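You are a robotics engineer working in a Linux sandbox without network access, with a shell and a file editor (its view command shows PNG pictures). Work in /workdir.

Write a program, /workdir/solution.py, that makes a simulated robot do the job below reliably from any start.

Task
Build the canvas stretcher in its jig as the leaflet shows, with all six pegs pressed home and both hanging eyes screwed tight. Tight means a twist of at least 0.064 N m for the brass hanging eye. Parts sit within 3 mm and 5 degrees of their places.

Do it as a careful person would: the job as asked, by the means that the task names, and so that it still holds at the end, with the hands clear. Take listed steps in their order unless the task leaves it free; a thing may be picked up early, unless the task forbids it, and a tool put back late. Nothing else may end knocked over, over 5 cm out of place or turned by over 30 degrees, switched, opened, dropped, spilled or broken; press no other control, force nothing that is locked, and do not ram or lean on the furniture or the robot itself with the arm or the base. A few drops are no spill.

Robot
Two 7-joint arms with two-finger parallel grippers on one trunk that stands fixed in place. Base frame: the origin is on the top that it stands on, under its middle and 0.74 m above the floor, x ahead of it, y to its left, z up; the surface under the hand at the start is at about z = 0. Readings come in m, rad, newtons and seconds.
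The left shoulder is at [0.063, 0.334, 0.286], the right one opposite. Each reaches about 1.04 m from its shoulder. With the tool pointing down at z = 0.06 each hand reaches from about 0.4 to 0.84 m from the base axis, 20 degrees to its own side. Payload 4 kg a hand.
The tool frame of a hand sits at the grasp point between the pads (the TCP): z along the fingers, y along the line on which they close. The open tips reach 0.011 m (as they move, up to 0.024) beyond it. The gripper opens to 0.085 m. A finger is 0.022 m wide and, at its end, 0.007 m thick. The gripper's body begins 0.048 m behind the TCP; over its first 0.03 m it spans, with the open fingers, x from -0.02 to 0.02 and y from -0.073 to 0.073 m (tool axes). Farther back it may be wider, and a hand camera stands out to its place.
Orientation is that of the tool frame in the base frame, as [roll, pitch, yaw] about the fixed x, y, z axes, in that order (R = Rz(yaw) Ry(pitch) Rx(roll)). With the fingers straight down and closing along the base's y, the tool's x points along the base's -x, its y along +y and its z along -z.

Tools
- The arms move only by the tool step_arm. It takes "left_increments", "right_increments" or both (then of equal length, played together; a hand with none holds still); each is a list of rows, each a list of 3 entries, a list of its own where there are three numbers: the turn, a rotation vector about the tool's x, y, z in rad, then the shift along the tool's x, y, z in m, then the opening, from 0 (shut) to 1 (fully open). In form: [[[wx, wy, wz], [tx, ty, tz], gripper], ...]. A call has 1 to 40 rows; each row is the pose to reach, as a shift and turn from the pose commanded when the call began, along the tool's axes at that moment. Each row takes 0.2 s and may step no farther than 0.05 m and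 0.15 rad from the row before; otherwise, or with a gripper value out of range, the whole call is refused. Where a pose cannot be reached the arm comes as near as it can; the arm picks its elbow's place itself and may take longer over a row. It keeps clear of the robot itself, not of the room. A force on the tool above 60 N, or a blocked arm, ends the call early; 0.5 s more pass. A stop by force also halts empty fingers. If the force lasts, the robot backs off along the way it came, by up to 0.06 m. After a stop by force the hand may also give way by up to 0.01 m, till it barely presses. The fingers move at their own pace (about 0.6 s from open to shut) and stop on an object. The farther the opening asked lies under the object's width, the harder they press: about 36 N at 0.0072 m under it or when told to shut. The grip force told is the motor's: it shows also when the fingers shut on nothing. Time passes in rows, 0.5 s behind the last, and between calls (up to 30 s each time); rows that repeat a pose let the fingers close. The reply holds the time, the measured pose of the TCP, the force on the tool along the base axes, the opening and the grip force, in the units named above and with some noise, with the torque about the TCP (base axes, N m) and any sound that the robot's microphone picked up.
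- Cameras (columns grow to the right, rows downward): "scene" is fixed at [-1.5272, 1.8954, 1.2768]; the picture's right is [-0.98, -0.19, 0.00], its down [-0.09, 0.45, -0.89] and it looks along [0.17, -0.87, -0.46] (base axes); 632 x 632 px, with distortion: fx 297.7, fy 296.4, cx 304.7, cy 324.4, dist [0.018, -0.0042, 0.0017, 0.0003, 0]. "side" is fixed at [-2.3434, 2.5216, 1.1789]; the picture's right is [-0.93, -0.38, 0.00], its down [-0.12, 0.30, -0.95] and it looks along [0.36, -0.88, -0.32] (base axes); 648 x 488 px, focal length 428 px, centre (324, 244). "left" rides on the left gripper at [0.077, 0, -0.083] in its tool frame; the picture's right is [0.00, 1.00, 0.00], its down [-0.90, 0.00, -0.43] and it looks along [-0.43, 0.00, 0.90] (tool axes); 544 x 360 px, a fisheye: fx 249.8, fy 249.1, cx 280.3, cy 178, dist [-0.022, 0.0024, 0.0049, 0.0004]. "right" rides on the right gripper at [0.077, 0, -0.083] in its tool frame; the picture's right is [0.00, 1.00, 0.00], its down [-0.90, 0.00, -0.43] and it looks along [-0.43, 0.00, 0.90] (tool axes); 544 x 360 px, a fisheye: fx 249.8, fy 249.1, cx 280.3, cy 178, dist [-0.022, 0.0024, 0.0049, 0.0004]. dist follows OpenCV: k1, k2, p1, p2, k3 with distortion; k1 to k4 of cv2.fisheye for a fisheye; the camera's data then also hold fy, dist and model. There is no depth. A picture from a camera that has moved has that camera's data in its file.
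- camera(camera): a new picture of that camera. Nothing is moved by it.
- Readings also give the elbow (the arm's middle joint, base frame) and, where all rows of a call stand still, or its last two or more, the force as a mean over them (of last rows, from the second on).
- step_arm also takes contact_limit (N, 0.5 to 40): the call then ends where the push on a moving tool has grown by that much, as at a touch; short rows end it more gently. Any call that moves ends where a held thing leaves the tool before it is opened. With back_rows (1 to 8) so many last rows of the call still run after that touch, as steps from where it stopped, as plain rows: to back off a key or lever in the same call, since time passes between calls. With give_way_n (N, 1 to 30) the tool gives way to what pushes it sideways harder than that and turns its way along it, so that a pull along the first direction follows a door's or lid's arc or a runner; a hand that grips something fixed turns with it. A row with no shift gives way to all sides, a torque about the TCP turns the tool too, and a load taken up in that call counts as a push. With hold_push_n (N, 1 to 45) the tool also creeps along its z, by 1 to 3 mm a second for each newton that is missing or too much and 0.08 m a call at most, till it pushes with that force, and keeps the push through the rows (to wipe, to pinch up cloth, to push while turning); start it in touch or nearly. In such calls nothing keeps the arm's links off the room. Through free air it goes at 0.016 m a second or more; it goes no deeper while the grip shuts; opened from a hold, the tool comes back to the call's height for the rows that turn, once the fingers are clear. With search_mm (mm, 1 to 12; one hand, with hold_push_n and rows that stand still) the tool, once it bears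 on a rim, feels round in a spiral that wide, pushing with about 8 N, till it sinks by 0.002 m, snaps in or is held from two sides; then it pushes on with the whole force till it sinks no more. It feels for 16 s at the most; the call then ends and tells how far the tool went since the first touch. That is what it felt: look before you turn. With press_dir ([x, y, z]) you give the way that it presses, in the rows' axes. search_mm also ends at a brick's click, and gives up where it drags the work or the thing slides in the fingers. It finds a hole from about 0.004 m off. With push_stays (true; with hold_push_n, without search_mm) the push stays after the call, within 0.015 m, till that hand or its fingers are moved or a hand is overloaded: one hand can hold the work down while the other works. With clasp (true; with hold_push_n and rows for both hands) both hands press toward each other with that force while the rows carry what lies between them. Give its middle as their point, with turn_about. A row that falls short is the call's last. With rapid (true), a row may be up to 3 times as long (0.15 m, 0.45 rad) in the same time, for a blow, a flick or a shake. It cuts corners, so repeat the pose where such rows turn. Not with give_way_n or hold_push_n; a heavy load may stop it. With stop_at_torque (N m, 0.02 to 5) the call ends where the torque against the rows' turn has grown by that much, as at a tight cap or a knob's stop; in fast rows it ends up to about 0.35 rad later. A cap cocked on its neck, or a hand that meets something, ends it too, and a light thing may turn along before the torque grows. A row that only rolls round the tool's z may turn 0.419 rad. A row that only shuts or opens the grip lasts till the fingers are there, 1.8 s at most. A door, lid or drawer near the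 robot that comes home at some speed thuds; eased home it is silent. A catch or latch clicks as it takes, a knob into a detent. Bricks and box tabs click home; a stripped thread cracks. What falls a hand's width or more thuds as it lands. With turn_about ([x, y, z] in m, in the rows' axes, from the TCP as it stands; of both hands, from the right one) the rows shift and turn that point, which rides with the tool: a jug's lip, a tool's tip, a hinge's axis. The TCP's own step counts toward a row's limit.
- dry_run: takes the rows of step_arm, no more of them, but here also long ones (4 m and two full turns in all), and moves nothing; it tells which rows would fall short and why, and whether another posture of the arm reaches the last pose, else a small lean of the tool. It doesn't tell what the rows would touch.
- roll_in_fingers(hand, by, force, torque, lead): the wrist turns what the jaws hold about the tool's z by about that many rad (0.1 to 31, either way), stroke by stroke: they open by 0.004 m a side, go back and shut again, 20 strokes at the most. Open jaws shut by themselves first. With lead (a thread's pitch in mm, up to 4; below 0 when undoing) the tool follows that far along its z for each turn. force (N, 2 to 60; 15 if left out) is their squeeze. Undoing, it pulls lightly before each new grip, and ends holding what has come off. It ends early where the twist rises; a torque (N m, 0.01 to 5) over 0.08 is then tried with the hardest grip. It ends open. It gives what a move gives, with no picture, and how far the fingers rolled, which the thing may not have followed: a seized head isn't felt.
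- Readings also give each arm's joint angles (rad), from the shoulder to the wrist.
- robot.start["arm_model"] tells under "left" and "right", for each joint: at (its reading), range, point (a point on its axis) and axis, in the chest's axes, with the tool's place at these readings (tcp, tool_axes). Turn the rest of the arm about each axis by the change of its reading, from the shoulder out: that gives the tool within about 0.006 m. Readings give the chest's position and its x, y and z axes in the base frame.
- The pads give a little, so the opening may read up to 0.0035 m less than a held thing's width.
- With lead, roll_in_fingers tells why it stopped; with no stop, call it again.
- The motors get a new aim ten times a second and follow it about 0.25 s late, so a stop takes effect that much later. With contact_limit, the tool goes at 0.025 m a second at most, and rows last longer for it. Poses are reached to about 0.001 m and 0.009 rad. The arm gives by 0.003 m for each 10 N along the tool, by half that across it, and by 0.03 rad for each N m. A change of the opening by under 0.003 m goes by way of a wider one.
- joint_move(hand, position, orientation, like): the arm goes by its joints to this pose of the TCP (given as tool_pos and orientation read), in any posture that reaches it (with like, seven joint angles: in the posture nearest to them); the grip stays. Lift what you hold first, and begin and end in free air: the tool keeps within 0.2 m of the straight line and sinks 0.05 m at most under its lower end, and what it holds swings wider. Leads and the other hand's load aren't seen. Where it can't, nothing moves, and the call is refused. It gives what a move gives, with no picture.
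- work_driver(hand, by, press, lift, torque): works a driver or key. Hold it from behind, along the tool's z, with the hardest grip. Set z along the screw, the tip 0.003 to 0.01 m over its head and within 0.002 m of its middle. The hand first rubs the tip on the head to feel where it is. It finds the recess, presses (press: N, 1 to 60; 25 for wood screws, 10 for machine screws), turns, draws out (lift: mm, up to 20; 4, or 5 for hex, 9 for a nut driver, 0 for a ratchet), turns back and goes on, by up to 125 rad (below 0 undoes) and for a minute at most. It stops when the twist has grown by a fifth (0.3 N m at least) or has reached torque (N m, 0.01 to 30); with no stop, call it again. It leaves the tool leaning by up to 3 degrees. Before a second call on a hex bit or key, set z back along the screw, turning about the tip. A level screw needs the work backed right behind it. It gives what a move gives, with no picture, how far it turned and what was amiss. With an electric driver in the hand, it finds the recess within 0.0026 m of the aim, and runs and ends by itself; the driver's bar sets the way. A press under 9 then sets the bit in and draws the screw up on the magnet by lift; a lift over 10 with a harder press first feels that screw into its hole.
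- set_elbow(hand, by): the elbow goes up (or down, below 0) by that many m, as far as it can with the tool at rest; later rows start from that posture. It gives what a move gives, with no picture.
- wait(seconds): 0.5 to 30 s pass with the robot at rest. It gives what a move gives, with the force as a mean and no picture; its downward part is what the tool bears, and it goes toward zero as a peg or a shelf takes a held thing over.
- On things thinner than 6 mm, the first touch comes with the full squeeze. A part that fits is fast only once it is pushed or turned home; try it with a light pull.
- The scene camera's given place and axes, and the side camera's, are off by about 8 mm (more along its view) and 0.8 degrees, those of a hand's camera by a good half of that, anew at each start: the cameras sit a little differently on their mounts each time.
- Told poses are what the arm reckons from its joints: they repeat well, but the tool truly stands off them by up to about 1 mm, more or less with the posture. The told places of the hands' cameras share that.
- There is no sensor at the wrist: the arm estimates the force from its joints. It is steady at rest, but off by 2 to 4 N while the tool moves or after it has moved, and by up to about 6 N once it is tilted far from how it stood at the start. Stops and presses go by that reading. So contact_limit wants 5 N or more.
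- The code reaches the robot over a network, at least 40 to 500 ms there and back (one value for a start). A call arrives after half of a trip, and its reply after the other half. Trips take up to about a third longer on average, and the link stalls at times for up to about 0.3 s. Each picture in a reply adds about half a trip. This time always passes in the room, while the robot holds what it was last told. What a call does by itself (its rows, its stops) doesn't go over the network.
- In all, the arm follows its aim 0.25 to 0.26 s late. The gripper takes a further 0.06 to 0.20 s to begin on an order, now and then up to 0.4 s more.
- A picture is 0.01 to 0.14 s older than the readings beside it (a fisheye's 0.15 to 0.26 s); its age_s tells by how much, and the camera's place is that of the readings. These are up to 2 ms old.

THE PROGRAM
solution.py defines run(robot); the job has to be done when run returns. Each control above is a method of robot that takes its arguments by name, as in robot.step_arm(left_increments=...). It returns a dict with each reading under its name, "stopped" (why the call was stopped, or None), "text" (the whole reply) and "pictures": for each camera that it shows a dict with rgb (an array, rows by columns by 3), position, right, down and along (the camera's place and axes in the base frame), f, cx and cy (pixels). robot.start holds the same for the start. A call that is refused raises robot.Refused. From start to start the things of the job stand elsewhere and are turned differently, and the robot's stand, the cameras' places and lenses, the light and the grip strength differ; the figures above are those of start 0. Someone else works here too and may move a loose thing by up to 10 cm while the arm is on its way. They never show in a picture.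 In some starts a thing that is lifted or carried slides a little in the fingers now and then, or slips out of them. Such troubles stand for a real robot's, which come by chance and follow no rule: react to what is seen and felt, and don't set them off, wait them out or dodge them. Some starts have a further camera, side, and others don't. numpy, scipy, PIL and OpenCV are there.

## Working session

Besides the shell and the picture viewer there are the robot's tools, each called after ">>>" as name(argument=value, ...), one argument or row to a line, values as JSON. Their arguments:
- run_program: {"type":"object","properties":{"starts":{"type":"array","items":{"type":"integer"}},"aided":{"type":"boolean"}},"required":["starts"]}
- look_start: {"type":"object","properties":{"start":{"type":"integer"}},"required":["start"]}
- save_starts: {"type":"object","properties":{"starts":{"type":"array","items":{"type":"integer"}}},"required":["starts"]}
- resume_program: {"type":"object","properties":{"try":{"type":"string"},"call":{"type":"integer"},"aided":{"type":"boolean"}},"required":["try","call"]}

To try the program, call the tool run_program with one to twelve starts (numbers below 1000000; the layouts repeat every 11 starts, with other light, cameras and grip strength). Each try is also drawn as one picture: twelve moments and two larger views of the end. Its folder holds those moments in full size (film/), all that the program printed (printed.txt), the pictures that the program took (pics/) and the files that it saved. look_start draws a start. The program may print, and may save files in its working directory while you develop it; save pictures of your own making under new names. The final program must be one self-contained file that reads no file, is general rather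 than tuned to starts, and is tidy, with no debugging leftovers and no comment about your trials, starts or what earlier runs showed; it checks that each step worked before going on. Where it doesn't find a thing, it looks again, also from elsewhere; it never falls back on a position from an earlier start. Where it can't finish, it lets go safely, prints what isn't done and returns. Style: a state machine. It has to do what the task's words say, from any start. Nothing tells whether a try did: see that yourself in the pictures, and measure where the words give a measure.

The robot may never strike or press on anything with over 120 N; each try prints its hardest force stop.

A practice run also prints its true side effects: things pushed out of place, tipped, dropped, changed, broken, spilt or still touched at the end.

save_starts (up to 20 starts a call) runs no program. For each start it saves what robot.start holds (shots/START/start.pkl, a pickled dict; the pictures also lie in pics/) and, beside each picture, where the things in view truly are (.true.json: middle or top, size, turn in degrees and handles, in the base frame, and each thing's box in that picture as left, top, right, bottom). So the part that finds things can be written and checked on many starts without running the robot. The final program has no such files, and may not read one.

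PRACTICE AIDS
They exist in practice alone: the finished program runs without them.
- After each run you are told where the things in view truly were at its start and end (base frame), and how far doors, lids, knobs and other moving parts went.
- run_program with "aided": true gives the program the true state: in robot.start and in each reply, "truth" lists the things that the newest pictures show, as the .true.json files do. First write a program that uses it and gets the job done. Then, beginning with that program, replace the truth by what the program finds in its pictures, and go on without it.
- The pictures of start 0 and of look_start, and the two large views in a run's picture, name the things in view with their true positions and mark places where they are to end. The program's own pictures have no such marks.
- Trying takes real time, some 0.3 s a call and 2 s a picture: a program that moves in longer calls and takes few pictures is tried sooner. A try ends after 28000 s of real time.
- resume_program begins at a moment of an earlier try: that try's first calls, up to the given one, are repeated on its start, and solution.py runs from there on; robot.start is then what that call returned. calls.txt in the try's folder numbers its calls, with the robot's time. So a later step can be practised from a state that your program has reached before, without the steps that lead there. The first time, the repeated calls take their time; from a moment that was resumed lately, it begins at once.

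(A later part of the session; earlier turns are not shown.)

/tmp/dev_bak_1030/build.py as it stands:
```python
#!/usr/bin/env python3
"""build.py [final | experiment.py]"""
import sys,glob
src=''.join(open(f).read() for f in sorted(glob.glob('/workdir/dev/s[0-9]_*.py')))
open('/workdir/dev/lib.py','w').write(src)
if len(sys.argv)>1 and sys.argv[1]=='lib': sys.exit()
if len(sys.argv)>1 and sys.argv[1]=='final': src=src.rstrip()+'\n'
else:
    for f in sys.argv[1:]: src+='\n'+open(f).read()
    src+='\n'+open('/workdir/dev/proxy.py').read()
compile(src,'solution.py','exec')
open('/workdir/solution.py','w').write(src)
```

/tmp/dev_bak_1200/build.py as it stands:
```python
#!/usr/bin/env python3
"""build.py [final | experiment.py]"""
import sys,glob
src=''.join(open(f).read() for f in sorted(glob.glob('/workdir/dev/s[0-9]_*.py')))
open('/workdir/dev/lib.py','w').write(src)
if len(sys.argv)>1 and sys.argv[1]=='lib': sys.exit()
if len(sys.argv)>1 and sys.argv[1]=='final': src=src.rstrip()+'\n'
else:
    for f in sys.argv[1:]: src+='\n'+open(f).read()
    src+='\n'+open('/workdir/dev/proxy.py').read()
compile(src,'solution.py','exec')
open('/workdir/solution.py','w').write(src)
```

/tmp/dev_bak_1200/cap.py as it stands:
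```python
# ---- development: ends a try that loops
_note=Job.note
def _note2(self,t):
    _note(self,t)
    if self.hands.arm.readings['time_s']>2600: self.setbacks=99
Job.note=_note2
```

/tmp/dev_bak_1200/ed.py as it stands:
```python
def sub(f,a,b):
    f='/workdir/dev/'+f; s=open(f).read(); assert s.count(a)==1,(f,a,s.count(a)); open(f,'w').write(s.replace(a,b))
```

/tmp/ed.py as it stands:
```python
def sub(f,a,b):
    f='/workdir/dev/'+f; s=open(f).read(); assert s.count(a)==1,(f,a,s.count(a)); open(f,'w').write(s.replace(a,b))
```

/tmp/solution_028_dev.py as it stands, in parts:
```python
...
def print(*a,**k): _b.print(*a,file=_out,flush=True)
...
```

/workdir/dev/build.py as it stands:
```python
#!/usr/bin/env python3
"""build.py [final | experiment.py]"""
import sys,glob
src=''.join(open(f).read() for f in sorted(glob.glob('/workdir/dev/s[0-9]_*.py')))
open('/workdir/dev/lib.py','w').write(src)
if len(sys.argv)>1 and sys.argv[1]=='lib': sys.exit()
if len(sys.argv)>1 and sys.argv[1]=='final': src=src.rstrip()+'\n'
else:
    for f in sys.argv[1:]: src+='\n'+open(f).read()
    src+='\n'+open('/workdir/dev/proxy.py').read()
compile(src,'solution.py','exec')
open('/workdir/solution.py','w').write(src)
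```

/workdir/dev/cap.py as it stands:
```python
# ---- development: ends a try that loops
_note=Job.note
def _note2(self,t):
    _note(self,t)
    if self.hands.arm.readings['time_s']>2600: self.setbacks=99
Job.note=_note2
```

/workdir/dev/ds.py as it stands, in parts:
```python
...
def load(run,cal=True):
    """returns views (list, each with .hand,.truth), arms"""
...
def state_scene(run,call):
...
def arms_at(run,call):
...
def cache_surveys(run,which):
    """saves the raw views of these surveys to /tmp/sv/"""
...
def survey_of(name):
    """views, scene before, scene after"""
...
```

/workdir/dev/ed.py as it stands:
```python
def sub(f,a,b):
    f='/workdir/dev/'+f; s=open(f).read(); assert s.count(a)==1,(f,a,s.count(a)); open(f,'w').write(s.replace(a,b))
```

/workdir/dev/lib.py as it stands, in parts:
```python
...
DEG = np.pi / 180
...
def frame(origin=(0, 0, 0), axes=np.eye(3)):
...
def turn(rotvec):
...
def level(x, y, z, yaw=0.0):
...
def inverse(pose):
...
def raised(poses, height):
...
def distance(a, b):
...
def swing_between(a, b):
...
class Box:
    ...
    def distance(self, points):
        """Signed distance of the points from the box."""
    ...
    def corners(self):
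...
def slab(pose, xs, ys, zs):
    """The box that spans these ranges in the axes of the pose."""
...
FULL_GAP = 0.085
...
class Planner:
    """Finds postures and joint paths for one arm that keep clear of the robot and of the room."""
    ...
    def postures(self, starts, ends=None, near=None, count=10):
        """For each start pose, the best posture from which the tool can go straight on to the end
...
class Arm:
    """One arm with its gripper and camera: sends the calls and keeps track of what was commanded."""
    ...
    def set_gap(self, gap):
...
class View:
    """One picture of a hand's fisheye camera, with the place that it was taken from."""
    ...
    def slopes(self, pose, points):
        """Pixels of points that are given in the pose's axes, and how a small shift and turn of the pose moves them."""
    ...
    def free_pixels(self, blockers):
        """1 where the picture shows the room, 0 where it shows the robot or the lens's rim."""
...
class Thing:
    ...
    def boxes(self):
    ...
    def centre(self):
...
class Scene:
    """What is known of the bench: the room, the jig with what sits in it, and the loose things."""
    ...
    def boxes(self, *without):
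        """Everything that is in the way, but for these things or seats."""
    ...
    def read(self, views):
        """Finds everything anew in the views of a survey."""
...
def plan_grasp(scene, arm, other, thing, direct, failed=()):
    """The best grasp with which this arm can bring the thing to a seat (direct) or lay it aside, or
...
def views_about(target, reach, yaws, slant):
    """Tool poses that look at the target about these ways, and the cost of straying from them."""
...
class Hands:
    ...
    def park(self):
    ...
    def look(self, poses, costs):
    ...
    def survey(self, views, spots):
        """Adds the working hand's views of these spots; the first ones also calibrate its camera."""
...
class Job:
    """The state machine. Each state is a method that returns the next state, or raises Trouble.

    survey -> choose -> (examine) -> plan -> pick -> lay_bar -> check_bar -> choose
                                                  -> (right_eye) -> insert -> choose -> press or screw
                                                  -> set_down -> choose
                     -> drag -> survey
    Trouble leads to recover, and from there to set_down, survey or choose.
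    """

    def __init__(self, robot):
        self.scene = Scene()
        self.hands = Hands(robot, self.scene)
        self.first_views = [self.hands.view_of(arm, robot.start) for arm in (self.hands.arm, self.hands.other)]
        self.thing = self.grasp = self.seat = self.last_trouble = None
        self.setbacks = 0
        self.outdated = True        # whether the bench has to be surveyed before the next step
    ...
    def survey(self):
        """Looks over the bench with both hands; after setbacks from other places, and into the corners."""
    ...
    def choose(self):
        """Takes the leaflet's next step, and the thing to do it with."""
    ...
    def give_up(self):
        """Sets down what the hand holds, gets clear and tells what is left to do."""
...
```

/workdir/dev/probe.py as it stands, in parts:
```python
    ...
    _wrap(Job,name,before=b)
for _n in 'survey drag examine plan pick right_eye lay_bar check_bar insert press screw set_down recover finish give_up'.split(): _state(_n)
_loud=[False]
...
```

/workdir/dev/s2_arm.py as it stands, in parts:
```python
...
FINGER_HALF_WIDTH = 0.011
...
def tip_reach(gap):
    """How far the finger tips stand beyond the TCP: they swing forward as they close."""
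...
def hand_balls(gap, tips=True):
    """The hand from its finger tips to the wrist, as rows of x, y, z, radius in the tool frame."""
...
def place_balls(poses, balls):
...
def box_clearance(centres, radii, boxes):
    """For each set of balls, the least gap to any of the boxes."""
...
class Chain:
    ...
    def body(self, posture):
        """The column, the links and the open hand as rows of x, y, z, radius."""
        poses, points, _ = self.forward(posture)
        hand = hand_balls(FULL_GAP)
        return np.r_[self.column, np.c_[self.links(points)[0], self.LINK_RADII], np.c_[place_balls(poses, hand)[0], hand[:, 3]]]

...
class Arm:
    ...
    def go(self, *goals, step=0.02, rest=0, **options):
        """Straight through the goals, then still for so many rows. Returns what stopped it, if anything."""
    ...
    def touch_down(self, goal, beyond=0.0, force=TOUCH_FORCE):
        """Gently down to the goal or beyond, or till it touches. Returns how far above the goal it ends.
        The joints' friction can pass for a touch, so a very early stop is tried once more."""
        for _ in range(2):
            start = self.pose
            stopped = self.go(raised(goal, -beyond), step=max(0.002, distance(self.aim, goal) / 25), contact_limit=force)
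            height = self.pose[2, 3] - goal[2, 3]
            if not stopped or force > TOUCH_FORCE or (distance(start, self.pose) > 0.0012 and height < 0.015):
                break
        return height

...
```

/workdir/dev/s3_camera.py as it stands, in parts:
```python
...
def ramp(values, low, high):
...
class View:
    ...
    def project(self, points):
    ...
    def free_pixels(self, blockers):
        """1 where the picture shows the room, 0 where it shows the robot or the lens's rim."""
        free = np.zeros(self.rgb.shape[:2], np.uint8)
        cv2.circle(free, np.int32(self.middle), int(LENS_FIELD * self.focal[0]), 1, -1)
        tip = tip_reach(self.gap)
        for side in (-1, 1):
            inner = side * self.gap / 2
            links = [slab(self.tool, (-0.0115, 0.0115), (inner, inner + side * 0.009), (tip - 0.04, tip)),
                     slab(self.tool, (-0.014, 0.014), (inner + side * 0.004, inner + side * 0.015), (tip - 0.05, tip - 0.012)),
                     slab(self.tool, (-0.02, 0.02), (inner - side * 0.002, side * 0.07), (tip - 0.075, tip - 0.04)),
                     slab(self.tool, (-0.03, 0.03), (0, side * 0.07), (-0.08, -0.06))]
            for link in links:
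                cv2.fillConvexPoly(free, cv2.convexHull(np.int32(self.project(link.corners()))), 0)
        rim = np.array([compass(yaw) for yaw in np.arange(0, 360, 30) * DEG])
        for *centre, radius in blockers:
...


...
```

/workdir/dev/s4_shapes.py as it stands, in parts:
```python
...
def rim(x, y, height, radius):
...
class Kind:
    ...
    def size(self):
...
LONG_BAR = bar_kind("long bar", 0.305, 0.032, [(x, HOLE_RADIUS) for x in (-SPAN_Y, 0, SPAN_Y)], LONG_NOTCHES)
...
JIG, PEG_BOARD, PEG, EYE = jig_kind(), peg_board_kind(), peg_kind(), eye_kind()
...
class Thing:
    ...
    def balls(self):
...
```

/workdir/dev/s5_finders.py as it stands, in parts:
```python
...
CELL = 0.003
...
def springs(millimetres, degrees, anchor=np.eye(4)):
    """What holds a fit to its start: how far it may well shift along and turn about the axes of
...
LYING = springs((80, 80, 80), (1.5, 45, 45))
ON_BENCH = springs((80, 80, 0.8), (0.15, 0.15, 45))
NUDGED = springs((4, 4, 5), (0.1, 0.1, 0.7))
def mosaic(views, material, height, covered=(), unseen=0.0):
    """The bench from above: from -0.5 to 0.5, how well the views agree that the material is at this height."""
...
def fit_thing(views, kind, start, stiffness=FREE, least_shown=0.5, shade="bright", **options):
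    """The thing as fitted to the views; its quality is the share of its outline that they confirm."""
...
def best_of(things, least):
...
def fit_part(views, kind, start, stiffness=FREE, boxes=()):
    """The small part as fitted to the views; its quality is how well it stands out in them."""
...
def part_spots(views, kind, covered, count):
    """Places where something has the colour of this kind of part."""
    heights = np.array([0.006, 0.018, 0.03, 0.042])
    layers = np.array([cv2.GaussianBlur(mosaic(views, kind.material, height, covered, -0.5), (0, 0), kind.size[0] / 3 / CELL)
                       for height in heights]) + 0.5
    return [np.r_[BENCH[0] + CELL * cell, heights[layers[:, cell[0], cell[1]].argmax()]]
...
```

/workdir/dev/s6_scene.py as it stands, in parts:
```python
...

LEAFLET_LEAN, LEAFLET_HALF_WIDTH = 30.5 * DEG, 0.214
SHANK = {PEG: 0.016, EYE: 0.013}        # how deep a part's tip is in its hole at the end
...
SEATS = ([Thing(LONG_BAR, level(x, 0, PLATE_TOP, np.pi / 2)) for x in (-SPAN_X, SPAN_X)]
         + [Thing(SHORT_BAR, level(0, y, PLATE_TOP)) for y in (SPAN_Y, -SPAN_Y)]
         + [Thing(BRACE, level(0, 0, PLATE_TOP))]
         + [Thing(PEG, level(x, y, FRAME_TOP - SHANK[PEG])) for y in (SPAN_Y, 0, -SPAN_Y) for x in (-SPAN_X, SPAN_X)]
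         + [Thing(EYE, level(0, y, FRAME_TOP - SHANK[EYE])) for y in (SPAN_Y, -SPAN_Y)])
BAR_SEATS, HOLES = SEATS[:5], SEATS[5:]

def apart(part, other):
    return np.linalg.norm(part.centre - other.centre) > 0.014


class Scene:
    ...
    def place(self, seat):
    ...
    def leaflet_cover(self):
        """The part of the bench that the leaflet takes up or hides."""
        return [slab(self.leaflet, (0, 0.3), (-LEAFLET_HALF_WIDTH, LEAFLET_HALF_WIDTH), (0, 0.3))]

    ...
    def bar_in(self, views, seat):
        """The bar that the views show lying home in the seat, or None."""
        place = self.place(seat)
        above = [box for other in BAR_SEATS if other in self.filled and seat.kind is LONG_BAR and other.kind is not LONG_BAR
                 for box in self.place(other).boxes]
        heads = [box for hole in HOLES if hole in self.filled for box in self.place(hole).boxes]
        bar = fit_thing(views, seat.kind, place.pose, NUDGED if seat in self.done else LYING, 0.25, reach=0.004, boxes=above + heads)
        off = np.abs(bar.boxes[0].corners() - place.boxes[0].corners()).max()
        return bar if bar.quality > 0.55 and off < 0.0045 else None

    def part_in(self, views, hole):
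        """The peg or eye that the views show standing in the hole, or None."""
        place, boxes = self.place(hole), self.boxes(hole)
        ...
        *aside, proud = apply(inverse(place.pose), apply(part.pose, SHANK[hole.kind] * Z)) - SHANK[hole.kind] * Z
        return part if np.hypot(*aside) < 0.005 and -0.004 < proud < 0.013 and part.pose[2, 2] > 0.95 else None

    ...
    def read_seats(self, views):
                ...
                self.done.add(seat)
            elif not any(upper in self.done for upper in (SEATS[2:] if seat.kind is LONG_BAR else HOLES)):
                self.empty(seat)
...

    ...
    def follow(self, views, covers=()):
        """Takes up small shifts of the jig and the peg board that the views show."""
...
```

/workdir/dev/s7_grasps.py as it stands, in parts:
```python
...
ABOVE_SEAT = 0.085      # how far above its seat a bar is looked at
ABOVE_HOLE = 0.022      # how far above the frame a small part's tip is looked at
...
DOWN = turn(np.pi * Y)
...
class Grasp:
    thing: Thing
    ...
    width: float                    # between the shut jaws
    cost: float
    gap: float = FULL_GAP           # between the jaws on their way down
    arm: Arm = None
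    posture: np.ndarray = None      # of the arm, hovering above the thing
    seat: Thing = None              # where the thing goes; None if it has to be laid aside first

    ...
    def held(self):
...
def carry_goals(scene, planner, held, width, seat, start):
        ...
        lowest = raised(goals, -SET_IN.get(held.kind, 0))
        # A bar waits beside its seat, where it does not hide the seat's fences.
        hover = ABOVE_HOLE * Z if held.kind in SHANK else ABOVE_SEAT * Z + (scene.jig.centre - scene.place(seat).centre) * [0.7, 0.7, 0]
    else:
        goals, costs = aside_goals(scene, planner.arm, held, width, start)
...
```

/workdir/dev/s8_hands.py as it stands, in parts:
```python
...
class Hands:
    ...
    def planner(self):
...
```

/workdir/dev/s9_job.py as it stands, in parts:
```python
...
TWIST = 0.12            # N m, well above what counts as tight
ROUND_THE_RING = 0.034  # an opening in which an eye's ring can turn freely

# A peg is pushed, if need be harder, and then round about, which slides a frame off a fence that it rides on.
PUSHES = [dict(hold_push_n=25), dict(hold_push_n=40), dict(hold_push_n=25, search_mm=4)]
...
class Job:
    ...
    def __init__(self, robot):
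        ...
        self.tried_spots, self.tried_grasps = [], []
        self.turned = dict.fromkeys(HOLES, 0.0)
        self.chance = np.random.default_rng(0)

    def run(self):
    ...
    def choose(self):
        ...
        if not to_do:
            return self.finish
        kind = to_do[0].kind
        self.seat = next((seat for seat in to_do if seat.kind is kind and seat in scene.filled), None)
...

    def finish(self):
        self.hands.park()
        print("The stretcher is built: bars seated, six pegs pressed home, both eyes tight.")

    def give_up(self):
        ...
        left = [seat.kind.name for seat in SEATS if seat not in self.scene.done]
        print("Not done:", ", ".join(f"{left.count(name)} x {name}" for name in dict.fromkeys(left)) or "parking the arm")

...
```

```bash
cd /workdir && cat > /tmp/i2.py <<'E'
from ds import *
for s in (64,65,66,67,68,69):
    run=f'028_start{s}'
    S=pickle.load(open(f'/workdir/runs/{run}/states.pkl','rb')); call=max(S)
    sc=state_scene(run,call); arms=arms_at(run,call+3)
    for h in arms:
        o=arms['left' if h=='right' else 'right']
        pl=Planner(arms[h],o,sc.boxes(),FULL_GAP); out=[]
        for yaw,reach in ((-70,.28),(70,.28),(0,.38)):
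            poses,costs=views_about(sc.jig.centre,reach,[yaw*DEG],20*DEG)
            q,e=pl.postures(poses,count=6); b=np.argmin(e+costs)
            out.append('n%d c%.1f+%.1f %s'%(np.isfinite(e).sum(),e[b],costs[b],poses[b][:3,3].round(2)))
        print(s,h,S[call]['active'],sc.jig.centre.round(2),out)
E
time dev/py /tmp/i2.py
```

```text
64 left right [ 0.35 -0.06  0.01] ['n16 c1.0+0.0 [ 0.34 -0.04  0.18]', 'n20 c0.6+0.0 [ 0.34 -0.09  0.18]', 'n17 c1.0+0.0 [ 0.29 -0.06  0.28]']
64 right right [ 0.35 -0.06  0.01] ['n20 c1.2+0.0 [ 0.34 -0.04  0.18]', 'n19 c0.6+0.0 [ 0.34 -0.09  0.18]', 'n18 c1.5+0.0 [ 0.29 -0.06  0.28]']
65 left right [ 0.3  -0.06  0.01] ['n16 c0.6+0.0 [ 0.29 -0.03  0.18]', 'n20 c1.4+0.0 [ 0.29 -0.09  0.18]', 'n18 c1.7+0.0 [ 0.24 -0.06  0.28]']
65 right right [ 0.3  -0.06  0.01] ['n19 c1.0+0.0 [ 0.29 -0.03  0.18]', 'n20 c0.7+0.0 [ 0.29 -0.09  0.18]', 'n19 c1.4+0.0 [ 0.24 -0.06  0.28]']
66 left right [ 0.3  -0.06  0.01] ['n17 c1.1+0.0 [ 0.29 -0.04  0.18]', 'n20 c0.5+0.0 [ 0.29 -0.09  0.18]', 'n18 c0.9+0.0 [ 0.24 -0.06  0.28]']
66 right right [ 0.3  -0.06  0.01] ['n19 c1.0+0.0 [ 0.29 -0.04  0.18]', 'n20 c0.6+0.0 [ 0.29 -0.09  0.18]', 'n18 c1.4+0.0 [ 0.24 -0.06  0.28]']
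67 left right [ 0.35 -0.06  0.01] ['n16 c0.5+0.0 [ 0.34 -0.03  0.18]', 'n20 c1.4+0.0 [ 0.34 -0.08  0.18]', 'n17 c1.8+0.0 [ 0.29 -0.06  0.28]']
67 right right [ 0.35 -0.06  0.01] ['n20 c1.5+0.0 [ 0.34 -0.03  0.18]', 'n19 c0.5+0.0 [ 0.34 -0.08  0.18]', 'n18 c0.7+1.0 [ 0.31 -0.1   0.28]']
68 left right [ 0.35 -0.06  0.01] ['n15 c0.5+0.0 [ 0.34 -0.04  0.18]', 'n20 c1.5+0.0 [ 0.34 -0.09  0.18]', 'n17 c1.9+0.0 [ 0.29 -0.06  0.28]']
68 right right [ 0.35 -0.06  0.01] ['n20 c1.5+0.0 [ 0.34 -0.04  0.18]', 'n19 c0.5+0.0 [ 0.34 -0.09  0.18]', 'n18 c0.7+1.0 [ 0.31 -0.1   0.28]']
69 left right [ 0.35 -0.06  0.01] ['n16 c0.5+0.0 [ 0.34 -0.03  0.18]', 'n20 c1.4+0.0 [ 0.34 -0.09  0.18]', 'n17 c1.8+0.0 [ 0.29 -0.06  0.28]']
69 right right [ 0.35 -0.06  0.01] ['n20 c0.9+0.0 [ 0.34 -0.03  0.18]', 'n20 c0.7+0.0 [ 0.34 -0.09  0.18]', 'n18 c1.2+0.0 [ 0.29 -0.06  0.28]']
real	0m1.995s
user	0m1.808s
sys	0m0.168s
```

```bash
cd /workdir && dev/py - <<'E'
from ed import sub
sub('s6_scene.py','''    def part_in(self, views, hole):
        """The peg or eye that the views show standing in the hole, or None."""''','''    def part_in(self, views, hole, most_proud=0.013):
        """The peg or eye that the views show standing in the hole, at most so far above its home; or None."""''')
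sub('s6_scene.py','''-0.004 < proud < 0.013 and''','''-0.005 < proud < most_proud and''')
sub('s9_job.py','''            return self.finish
        kind = to_do[0].kind''','''            return self.inspect
        kind = to_do[0].kind''')
sub('s9_job.py','''    def finish(self):
        self.hands.park()
        print(''','''    def inspect(self):
        """Looks over the built frame; a peg or eye that does not show as home is gone over once more."""
        scene, hands = self.scene, self.hands
        hands.arm.set_gap(FULL_GAP)
        views = [hands.look(*views_about(scene.jig.centre, reach, [yaw * DEG], 20 * DEG)) for yaw, reach in LAST_LOOKS]
        scene.follow(views)
        doubted = {hole for hole in HOLES if not scene.part_in(views, hole, 0.003)} - self.gone_over
        scene.done -= doubted
        self.gone_over |= doubted
        return self.choose if doubted else self.finish

    def finish(self):
        print(''')
sub('s9_job.py','''        self.turned = dict.fromkeys(HOLES, 0.0)
''','''        self.turned = dict.fromkeys(HOLES, 0.0)
        self.gone_over = set()
''')
sub('s9_job.py','''ROUND_THE_RING = 0.034  # an opening in which an eye's ring can turn freely
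''','''ROUND_THE_RING = 0.034  # an opening in which an eye's ring can turn freely
LAST_LOOKS = [(-70, 0.28), (70, 0.28), (0, 0.38)]   # yaw in degrees and distance; the hand stays at the last
''')
sub('s9_job.py','''or "parking the arm")''','''or "the last look at the frame")''')
sub('probe.py',"set_down recover finish give_up","set_down recover inspect finish give_up")
E
awk 'length > 125 {print FILENAME": "FNR": "length}' dev/s[0-9]_*.py; python3 -m pyflakes --version; python3 -m pylint --version; python3 -m vulture --version
```

```text
dev/s2_arm.py: 122: 128
dev/s3_camera.py: 124: 127
dev/s5_finders.py: 139: 129
dev/s6_scene.py: 102: 126
dev/s6_scene.py: 124: 133
dev/s7_grasps.py: 100: 129
dev/s7_grasps.py: 149: 126
dev/s7_grasps.py: 195: 136
dev/s7_grasps.py: 217: 130
dev/s7_grasps.py: 241: 128
dev/s7_grasps.py: 288: 132
dev/s7_grasps.py: 294: 126
dev/s8_hands.py: 146: 133
dev/s8_hands.py: 147: 134
dev/s9_job.py: 414: 133
python3.13: No module named pyflakes
python3.13: No module named pylint
python3.13: No module named vulture
```

```bash
cd /workdir && python3 dev/build.py lib && cat > /tmp/unused.py <<'E'
import ast,re,collections
src=open('/workdir/dev/lib.py').read(); tree=ast.parse(src)
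loads=collections.Counter(); 
for n in ast.walk(tree):
    if isinstance(n,ast.Name) and isinstance(n.ctx,ast.Load): loads[n.id]+=1
    if isinstance(n,ast.Attribute) and isinstance(n.ctx,ast.Load): loads[n.attr]+=1
for n in ast.walk(tree):
    if isinstance(n,(ast.FunctionDef,ast.ClassDef)) and not loads[n.name] and not n.name.startswith('__'): print('unused def',n.name)
    if isinstance(n,ast.Attribute) and isinstance(n.ctx,ast.Store) and not loads[n.attr]: print('unused attr',n.attr)
    if isinstance(n,(ast.Import,ast.ImportFrom)):
        for a in n.names:
            if not loads[a.asname or a.name]: print('unused import',a.name)
for n in tree.body:
    if isinstance(n,ast.Assign):
        for t in ast.walk(n):
            if isinstance(t,ast.Name) and isinstance(t.ctx,ast.Store) and not loads[t.id]: print('unused const',t.id)
for f in ast.walk(tree):
    if isinstance(f,ast.FunctionDef):
        l={n.id for n in ast.walk(f) if isinstance(n,ast.Name) and isinstance(n.ctx,ast.Load)}
        s={n.id for n in ast.walk(f) if isinstance(n,ast.Name) and isinstance(n.ctx,ast.Store)}|{a.arg for a in f.args.args}
        if s-l-{'_','self'}: print('unused local',f.name,s-l-{'_','self'})
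E
python3 /tmp/unused.py; awk 'length > 120 {print FILENAME":"FNR": "$0}' dev/s[0-9]_*.py
```

```text
unused local rough_parts {'score'}
dev/s2_arm.py:122:         return np.r_[self.column, np.c_[self.links(points)[0], self.LINK_RADII], np.c_[place_balls(poses, hand)[0], hand[:, 3]]]
dev/s2_arm.py:339:         if limited and not reply["stopped"] and (distance(self.pose, last) > 0.003 or swing_between(self.pose, last) > 0.05):
dev/s2_arm.py:348:             stopped = self.go(raised(goal, -beyond), step=max(0.002, distance(self.aim, goal) / 25), contact_limit=force)
dev/s3_camera.py:101:         nudges = np.concatenate([np.broadcast_to(np.eye(3), (len(points), 3, 3)), np.cross(np.eye(3), points[:, None])], 1)
dev/s3_camera.py:124:                      slab(self.tool, (-0.014, 0.014), (inner + side * 0.004, inner + side * 0.015), (tip - 0.05, tip - 0.012)),
dev/s4_shapes.py:78:     fences = [((0.1153, 0.1288), (0.104, 0.1669)), ((0.06, 0.1288), (0.1534, 0.1669)), ((0.07, 0.0817), (0.0706, 0.095))]
dev/s4_shapes.py:93:     holes = [rim(x, y, top, 0.0025 if x > 0.05 else 0.0055) for x in (-0.085, -0.035, 0.015, 0.085) for y in (-0.025, 0.025)]
dev/s5_finders.py:93:     near = np.maximum(fall - 0.6 * fall[np.arange(len(fall)), best, None], 0) * (np.abs(steps - steps[best, None]) < 1.6)
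dev/s5_finders.py:139:     return best_of([fit_thing(views, PEG_BOARD, pose @ turn(half * Z), ON_BENCH) for pose in places for half in (0, np.pi)], 0.6)
dev/s5_finders.py:273:     layers = np.array([cv2.GaussianBlur(mosaic(views, kind.material, height, covered, -0.5), (0, 0), kind.size[0] / 3 / CELL)
dev/s6_scene.py:48:         return [slab(self.leaflet @ turn(LEAFLET_LEAN * Y), (0, 0.2), (-LEAFLET_HALF_WIDTH, LEAFLET_HALF_WIDTH), (0, 0.31)),
dev/s6_scene.py:70:         self.loose, self.hints = ([other for other in things if other is not thing] for things in (self.loose, self.hints))
dev/s6_scene.py:102:         fit = fit_part(views, part.kind, raised(part.pose, -gap), springs((5, 5, 0.05), (0.1, 0.1, 5), upright), self.boxes())
dev/s6_scene.py:113:             seen = fit_thing([view], thing.kind, thing.pose, springs((8, 8, 1), (0.3, 0.3, 3), upright), 0.2, boxes=boxes)
dev/s6_scene.py:121:         above = [box for other in BAR_SEATS if other in self.filled and seat.kind is LONG_BAR and other.kind is not LONG_BAR
dev/s6_scene.py:124:         bar = fit_thing(views, seat.kind, place.pose, NUDGED if seat in self.done else LYING, 0.25, reach=0.004, boxes=above + heads)
dev/s6_scene.py:131:         starts = [place.pose @ level(0, 0, 0.002, yaw) for yaw in ([0] if hole.kind is PEG else np.arange(0, 180, 30) * DEG)]
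dev/s7_grasps.py:38:     return np.where(clearance > 0.0004, 1.5 * np.exp(-np.maximum(clearance, 0) / scale) + 3 * (clearance < 0.0012), np.inf)
dev/s7_grasps.py:100:         costs += np.where(np.abs(slant - np.pi / 2) < 65 * DEG, (slant - np.pi / 2) ** 2 + 200 * np.maximum(overhang, 0), np.inf)
dev/s7_grasps.py:133:     return part, slab(frame(part.centre * [1, 1, 0]), (-0.05, 0.05), (-0.05, 0.05), (-0.01, max(0, part.bottom - 0.001)))
dev/s7_grasps.py:149:     goals = np.array([place @ level(0, 0, SHANK[held.kind], yaw) @ inverse(held.pose) for yaw in np.arange(0, 360, 20) * DEG])
dev/s7_grasps.py:195:         hover = ABOVE_HOLE * Z if held.kind in SHANK else ABOVE_SEAT * Z + (scene.jig.centre - scene.place(seat).centre) * [0.7, 0.7, 0]
dev/s7_grasps.py:217:     path = np.array([frame((-back, 0, up)) @ turn(-tilt * Y) @ frame(EYE.hold * Z) @ turn((tilt + lean) * Y) @ DOWN @ frame(-ring)
dev/s7_grasps.py:241:         grasps.append(Grasp(thing, poses[attitude, pad], width, fits[spare, attitude, pad], width + spares[spare], planner.arm))
dev/s7_grasps.py:288:     room = sum(np.minimum(box_clearance(balls[:, :3] + share * ways[:, None], balls[:, 3], walls), 0.03) for share in (0.2, 0.6, 1))
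dev/s7_grasps.py:294:                       @ frame((-np.sign(lean) * FINGER_HALF_WIDTH, 0, tip_reach(0))) @ DOWN for yaw, lean, behind in options])
dev/s8_hands.py:74:         """Brings the first of the arms that can, with this opening, above the cheapest of the goals. Returns its index."""
dev/s8_hands.py:146:             stiffness, shade = springs((8, 1.5, 1.5), (0.5, 4, 1), inverse(self.held.pose)), "warm" if kind is LONG_BAR else "bright"
dev/s8_hands.py:147:             fits = [fit_thing([view], kind, self.load.pose @ frame(slide * X), stiffness, 0.2, shade) for slide in (0, -0.009, 0.009)]
dev/s9_job.py:414:         print("Not done:", ", ".join(f"{left.count(name)} x {name}" for name in dict.fromkeys(left)) or "the last look at the frame")
```

```bash
cd /workdir && cp -r dev /tmp/dev_bak_1215 && dev/py - <<'E'
from ed import sub
sub('s2_arm.py','''        hand = hand_balls(FULL_GAP)
        return np.r_[self.column, np.c_[self.links(points)[0], self.LINK_RADII], np.c_[place_balls(poses, hand)[0], hand[:, 3]]]''',
'''        hand, links = hand_balls(FULL_GAP), np.c_[self.links(points)[0], self.LINK_RADII]
        return np.r_[self.column, links, np.c_[place_balls(poses, hand)[0], hand[:, 3]]]''')
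sub('s2_arm.py','''        if limited and not reply["stopped"] and (distance(self.pose, last) > 0.003 or swing_between(self.pose, last) > 0.05):''',
'''        fell_short = distance(self.pose, last) > 0.003 or swing_between(self.pose, last) > 0.05
        if limited and fell_short and not reply["stopped"]:''')
sub('s2_arm.py','''            start = self.pose
            stopped = self.go(raised(goal, -beyond), step=max(0.002, distance(self.aim, goal) / 25), contact_limit=force)''',
'''            start, step = self.pose, max(0.002, distance(self.aim, goal) / 25)
            stopped = self.go(raised(goal, -beyond), step=step, contact_limit=force)''')
sub('s3_camera.py','''        nudges = np.concatenate([np.broadcast_to(np.eye(3), (len(points), 3, 3)), np.cross(np.eye(3), points[:, None])], 1)
''','''        swings = np.cross(np.eye(3), points[:, None])
        nudges = np.concatenate([np.broadcast_to(np.eye(3), swings.shape), swings], 1)
''')
sub('s3_camera.py','''        tip = tip_reach(self.gap)
        for side in (-1, 1):
            inner = side * self.gap / 2
            links = [slab(self.tool, (-0.0115, 0.0115), (inner, inner + side * 0.009), (tip - 0.04, tip)),
                     slab(self.tool, (-0.014, 0.014), (inner + side * 0.004, inner + side * 0.015), (tip - 0.05, tip - 0.012)),
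                     slab(self.tool, (-0.02, 0.02), (inner - side * 0.002, side * 0.07), (tip - 0.075, tip - 0.04)),
                     slab(self.tool, (-0.03, 0.03), (0, side * 0.07), (-0.08, -0.06))]
            for link in links:
                cv2.fillConvexPoly(free, cv2.convexHull(np.int32(self.project(link.corners()))), 0)
''','''        tip, pad = tip_reach(self.gap), self.gap / 2
        finger = [((-0.0115, 0.0115), (pad, pad + 0.009), (tip - 0.04, tip)),
                  ((-0.014, 0.014), (pad + 0.004, pad + 0.015), (tip - 0.05, tip - 0.012)),
                  ((-0.02, 0.02), (pad - 0.002, 0.07), (tip - 0.075, tip - 0.04)),
                  ((-0.03, 0.03), (0, 0.07), (-0.08, -0.06))]
        for side, (xs, ys, zs) in itertools.product((-1, 1), finger):
            link = slab(self.tool, xs, side * np.array(ys), zs)
            cv2.fillConvexPoly(free, cv2.convexHull(np.int32(self.project(link.corners()))), 0)
''')
sub('s4_shapes.py','''    fences = [((0.1153, 0.1288), (0.104, 0.1669)), ((0.06, 0.1288), (0.1534, 0.1669)), ((0.07, 0.0817), (0.0706, 0.095))]''',
'''    fences = [((0.1153, 0.1288), (0.104, 0.1669)), ((0.06, 0.1288), (0.1534, 0.1669)),
              ((0.07, 0.0817), (0.0706, 0.095))]''')
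sub('s4_shapes.py','''    holes = [rim(x, y, top, 0.0025 if x > 0.05 else 0.0055) for x in (-0.085, -0.035, 0.015, 0.085) for y in (-0.025, 0.025)]''',
'''    holes = [rim(x, y, top, 0.0025 if x > 0.05 else 0.0055)
             for x in (-0.085, -0.035, 0.015, 0.085) for y in (-0.025, 0.025)]''')
sub('s5_finders.py','''    near = np.maximum(fall - 0.6 * fall[np.arange(len(fall)), best, None], 0) * (np.abs(steps - steps[best, None]) < 1.6)
    misses = near @ steps / (near.sum(1) + 1e-9)
    return index, misses, np.einsum("nij,nj->ni", slopes, normal), ramp(fall[np.arange(len(fall)), best], 0.02, 0.12)''',
'''    steepest = fall[np.arange(len(fall)), best]
    near = np.maximum(fall - 0.6 * steepest[:, None], 0) * (np.abs(steps - steps[best, None]) < 1.6)
    misses = near @ steps / (near.sum(1) + 1e-9)
    return index, misses, np.einsum("nij,nj->ni", slopes, normal), ramp(steepest, 0.02, 0.12)''')
sub('s5_finders.py','''    return best_of([fit_thing(views, PEG_BOARD, pose @ turn(half * Z), ON_BENCH) for pose in places for half in (0, np.pi)], 0.6)''',
'''    fits = [fit_thing(views, PEG_BOARD, pose @ turn(half * Z), ON_BENCH) for pose in places for half in (0, np.pi)]
    return best_of(fits, 0.6)''')
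sub('s5_finders.py','''    heights = np.array([0.006, 0.018, 0.03, 0.042])
    layers = np.array([cv2.GaussianBlur(mosaic(views, kind.material, height, covered, -0.5), (0, 0), kind.size[0] / 3 / CELL)
''','''    heights, blur = np.array([0.006, 0.018, 0.03, 0.042]), kind.size[0] / 3 / CELL
    layers = np.array([cv2.GaussianBlur(mosaic(views, kind.material, height, covered, -0.5), (0, 0), blur)
''')
sub('s6_scene.py','''LEAFLET_LEAN, LEAFLET_HALF_WIDTH = 30.5 * DEG, 0.214''','''LEAFLET_LEAN, LEAFLET_SIDES = 30.5 * DEG, (-0.214, 0.214)''')
sub('s6_scene.py','''(0, 0.2), (-LEAFLET_HALF_WIDTH, LEAFLET_HALF_WIDTH), (0, 0.31))''','''(0, 0.2), LEAFLET_SIDES, (0, 0.31))''')
sub('s6_scene.py','''(0, 0.3), (-LEAFLET_HALF_WIDTH, LEAFLET_HALF_WIDTH), (0, 0.3))''','''(0, 0.3), LEAFLET_SIDES, (0, 0.3))''')
sub('s6_scene.py','''        self.loose, self.hints = ([other for other in things if other is not thing] for things in (self.loose, self.hints))''',
'''        self.loose = [other for other in self.loose if other is not thing]
        self.hints = [other for other in self.hints if other is not thing]''')
sub('s6_scene.py','''        fit = fit_part(views, part.kind, raised(part.pose, -gap), springs((5, 5, 0.05), (0.1, 0.1, 5), upright), self.boxes())''',
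'''        stiffness = springs((5, 5, 0.05), (0.1, 0.1, 5), upright)
        fit = fit_part(views, part.kind, raised(part.pose, -gap), stiffness, self.boxes())''')
sub('s6_scene.py','''            seen = fit_thing([view], thing.kind, thing.pose, springs((8, 8, 1), (0.3, 0.3, 3), upright), 0.2, boxes=boxes)''',
'''            stiffness = springs((8, 8, 1), (0.3, 0.3, 3), upright)
            seen = fit_thing([view], thing.kind, thing.pose, stiffness, 0.2, boxes=boxes)''')
sub('s6_scene.py','''        place = self.place(seat)
        above = [box for other in BAR_SEATS if other in self.filled and seat.kind is LONG_BAR and other.kind is not LONG_BAR
                 for box in self.place(other).boxes]
        heads = [box for hole in HOLES if hole in self.filled for box in self.place(hole).boxes]
        bar = fit_thing(views, seat.kind, place.pose, NUDGED if seat in self.done else LYING, 0.25, reach=0.004, boxes=above + heads)
''','''        place, stiffness = self.place(seat), NUDGED if seat in self.done else LYING
        covers = [box for upper in seats_above(seat) if upper in self.filled for box in self.place(upper).boxes]
        bar = fit_thing(views, seat.kind, place.pose, stiffness, 0.25, reach=0.004, boxes=covers)
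''')
sub('s6_scene.py','''            elif not any(upper in self.done for upper in (SEATS[2:] if seat.kind is LONG_BAR else HOLES)):''',
'''            elif not any(upper in self.done for upper in seats_above(seat)):''')
sub('s6_scene.py','''def apart(part, other):''','''def seats_above(bar_seat):
    return SEATS[2:] if bar_seat.kind is LONG_BAR else HOLES


def apart(part, other):''')
sub('s6_scene.py','''        starts = [place.pose @ level(0, 0, 0.002, yaw) for yaw in ([0] if hole.kind is PEG else np.arange(0, 180, 30) * DEG)]''',
'''        starts = [place.pose @ level(0, 0, 0.002, yaw * DEG) for yaw in ([0] if hole.kind is PEG else range(0, 180, 30))]''')
sub('s7_grasps.py','''    return np.where(clearance > 0.0004, 1.5 * np.exp(-np.maximum(clearance, 0) / scale) + 3 * (clearance < 0.0012), np.inf)''',
'''    costs = 1.5 * np.exp(-np.maximum(clearance, 0) / scale) + 3 * (clearance < 0.0012)
    return np.where(clearance > 0.0004, costs, np.inf)''')
sub('s7_grasps.py','''        costs += np.where(np.abs(slant - np.pi / 2) < 65 * DEG, (slant - np.pi / 2) ** 2 + 200 * np.maximum(overhang, 0), np.inf)''',
'''        off_square = np.abs(slant - np.pi / 2)
        costs += np.where(off_square < 65 * DEG, off_square ** 2 + 200 * np.maximum(overhang, 0), np.inf)''')
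sub('s7_grasps.py','''    return part, slab(frame(part.centre * [1, 1, 0]), (-0.05, 0.05), (-0.05, 0.05), (-0.01, max(0, part.bottom - 0.001)))''',
'''    floor = max(0, part.bottom - 0.001)
    return part, slab(frame(part.centre * [1, 1, 0]), (-0.05, 0.05), (-0.05, 0.05), (-0.01, floor))''')
sub('s7_grasps.py','''    goals = np.array([place @ level(0, 0, SHANK[held.kind], yaw) @ inverse(held.pose) for yaw in np.arange(0, 360, 20) * DEG])''',
'''    goals = place @ np.array([level(0, 0, SHANK[held.kind], yaw * DEG) for yaw in range(0, 360, 20)]) @ inverse(held.pose)''')
sub('s7_grasps.py','''        # A bar waits beside its seat, where it does not hide the seat's fences.
        hover = ABOVE_HOLE * Z if held.kind in SHANK else ABOVE_SEAT * Z + (scene.jig.centre - scene.place(seat).centre) * [0.7, 0.7, 0]''',
'''        # A bar waits beside its seat, where it does not hide the seat's fences.
        beside = (scene.jig.centre - scene.place(seat).centre) * [0.7, 0.7, 0]
        hover = ABOVE_HOLE * Z if held.kind in SHANK else ABOVE_SEAT * Z + beside''')
sub('s7_grasps.py','''    path = np.array([frame((-back, 0, up)) @ turn(-tilt * Y) @ frame(EYE.hold * Z) @ turn((tilt + lean) * Y) @ DOWN @ frame(-ring)
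                     for back, up, tilt, lean in stages])''',
'''    path = np.array([frame((-back, 0, up)) @ turn(-tilt * Y) @ frame(EYE.hold * Z) @ turn((tilt + lean) * Y)
                     for back, up, tilt, lean in stages]) @ DOWN @ frame(-ring)''')
sub('s7_grasps.py','''        grasps.append(Grasp(thing, poses[attitude, pad], width, fits[spare, attitude, pad], width + spares[spare], planner.arm))''',
'''        grasps.append(Grasp(thing, poses[attitude, pad], width, width + spares[spare], fits[spare, attitude, pad]))''')
sub('s7_grasps.py','''    cost: float
    gap: float = FULL_GAP           # between the jaws on their way down
    arm: Arm = None
''','''    gap: float                      # between the jaws on their way down
    cost: float
''')
sub('s7_grasps.py','''    room = sum(np.minimum(box_clearance(balls[:, :3] + share * ways[:, None], balls[:, 3], walls), 0.03) for share in (0.2, 0.6, 1))''',
'''    room = sum(np.minimum(box_clearance(balls[:, :3] + share * ways[:, None], balls[:, 3], walls), 0.03)
               for share in (0.2, 0.6, 1))''')
sub('s7_grasps.py','''                      @ frame((-np.sign(lean) * FINGER_HALF_WIDTH, 0, tip_reach(0))) @ DOWN for yaw, lean, behind in options])''',
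'''                      @ frame((-np.sign(lean) * FINGER_HALF_WIDTH, 0, tip_reach(0))) @ DOWN
                      for yaw, lean, behind in options])''')
sub('s8_hands.py','''        """Brings the first of the arms that can, with this opening, above the cheapest of the goals. Returns its index."""''',
'''        """Brings the first of the arms that can, with this opening, above the cheapest of the goals.
        Returns its index."""''')
sub('s8_hands.py','''            stiffness, shade = springs((8, 1.5, 1.5), (0.5, 4, 1), inverse(self.held.pose)), "warm" if kind is LONG_BAR else "bright"
            fits = [fit_thing([view], kind, self.load.pose @ frame(slide * X), stiffness, 0.2, shade) for slide in (0, -0.009, 0.009)]''',
'''            stiffness = springs((8, 1.5, 1.5), (0.5, 4, 1), inverse(self.held.pose))
            shade = "warm" if kind is LONG_BAR else "bright"
            fits = [fit_thing([view], kind, self.load.pose @ frame(slide * X), stiffness, 0.2, shade)
                    for slide in (0, -0.009, 0.009)]''')
sub('s9_job.py','''        print("Not done:", ", ".join(f"{left.count(name)} x {name}" for name in dict.fromkeys(left)) or "the last look at the frame")''',
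'''        counted = [f"{left.count(name)} x {name}" for name in dict.fromkeys(left)]
        print("Not done:", ", ".join(counted) or "the last look at the frame")''')
E
grep -n "\.arm\b" dev/s7_grasps.py dev/s9_job.py | grep -i "grasp\.arm"; grep -n "g\.arm" dev/*.py; awk 'length > 120 {print FILENAME":"FNR": "$0}' dev/s[0-9]_*.py
```

```text
dev/s6_scene.py:136:         starts = [place.pose @ level(0, 0, 0.002, yaw * DEG) for yaw in ([0] if hole.kind is PEG else range(0, 180, 30))]
dev/s7_grasps.py:151:     goals = place @ np.array([level(0, 0, SHANK[held.kind], yaw * DEG) for yaw in range(0, 360, 20)]) @ inverse(held.pose)
```

```bash
cd /workdir && dev/py - <<'E'
from ed import sub
sub('s6_scene.py','''        starts = [place.pose @ level(0, 0, 0.002, yaw * DEG) for yaw in ([0] if hole.kind is PEG else range(0, 180, 30))]
        upright = springs((5, 5, 10), (3, 3, 60))''','''        yaws, upright = [0] if hole.kind is PEG else range(0, 180, 30), springs((5, 5, 10), (3, 3, 60))
        starts = [place.pose @ level(0, 0, 0.002, yaw * DEG) for yaw in yaws]''')
sub('s7_grasps.py','''    goals = place @ np.array([level(0, 0, SHANK[held.kind], yaw * DEG) for yaw in range(0, 360, 20)]) @ inverse(held.pose)''',
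'''    mouths = np.array([place @ level(0, 0, SHANK[held.kind], yaw * DEG) for yaw in range(0, 360, 20)])
    goals = mouths @ inverse(held.pose)''')
sub('s9_job.py','''    survey -> choose -> (examine) -> plan -> pick -> lay_bar -> check_bar -> choose
                                                  -> (right_eye) -> insert -> choose -> press or screw
                                                  -> set_down -> choose
                     -> drag -> survey
    Trouble leads to recover, and from there to set_down, survey or choose.
''','''    It begins with survey. Every way below ends in choose again, which takes the next step:
        a bar:          plan -> pick -> lay_bar -> check_bar
        a peg or eye:   examine -> plan -> pick -> (right_eye) -> insert, then press or screw
        hard to grip:   plan -> pick -> set_down, or drag -> survey
        all in place:   inspect, and from there to finish if nothing is in doubt
    Trouble leads to recover, and to survey if the bench has changed; too much of it to give_up.
''')
E
cat > /tmp/eq.py <<'E'
# the tidied sources give the same results as the old ones
import sys,importlib.util,pickle,numpy as np,subprocess
from ds import *
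import ds
def mod(path):
    spec=importlib.util.spec_from_file_location('old',path); m=importlib.util.module_from_spec(spec); sys.modules['old']=m; spec.loader.exec_module(m); return m
old=mod('/tmp/dev_bak_1215/lib.py')
V,a,b=survey_of('028_start69_561')
v=V[3]; B=np.array([[0.3,0,0.1,0.03]])
print('free same',(old.View.free_pixels(v,B)==View.free_pixels(v,B)).all())
P=np.random.rand(5,3)*0.1
print('slopes same',np.allclose(old.View.slopes(v,np.eye(4),P)[1],View.slopes(v,np.eye(4),P)[1]))
def desc(sc): return [(t.kind.name,round(t.quality,4),t.centre.round(5).tolist()) for t in [sc.jig,sc.board]+sc.loose+sc.hints],len(sc.filled),len(sc.done)
cache_surveys('028_start66',(177,))
for name in ('028_start69_561','028_start66_177'):
    V,a,b=survey_of(name)
    s1=Scene(); s1.read(V); s2=old.Scene(); s2.read(V)
    print(name,desc(s1)==desc(s2),len(s1.loose))
arms=arms_at('028_start66',177)
oarms={h:old.Arm(arms[h].robot,h,arms[h].readings) for h in arms}
for t1,t2 in zip(s1.loose,s2.loose):
    for direct in (True,False) if t1.kind in SHANK else (True,):
        h='left' if t1.centre[1]>0 else 'right'; o='right' if h=='left' else 'left'
        g1=plan_grasp(s1,arms[h],arms[o],t1,direct); g2=old.plan_grasp(s2,oarms[h],oarms[o],t2,direct)
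        print(t1.kind.name,direct,(g1 is None and g2 is None) or (np.allclose(g1.pose,g2.pose) and abs(g1.cost-g2.cost)<1e-6 and g1.gap==g2.gap))
E
time dev/py /tmp/eq.py
```

```text
free same True
slopes same True
028_start69_561 True 1
028_start66_177 True 10
brace True True
short bar True True
peg True True
peg False True
peg True True
peg False True
peg True True
peg False True
peg True True
peg False True
peg True True
peg False True
peg True True
peg False True
eye True True
eye False True
eye True True
eye False True
real	2m36.244s
user	2m32.886s
sys	0m4.672s
```

```bash
cd /workdir && python3 dev/build.py dev/probe.py dev/cap.py
```

```text
(no output)
```

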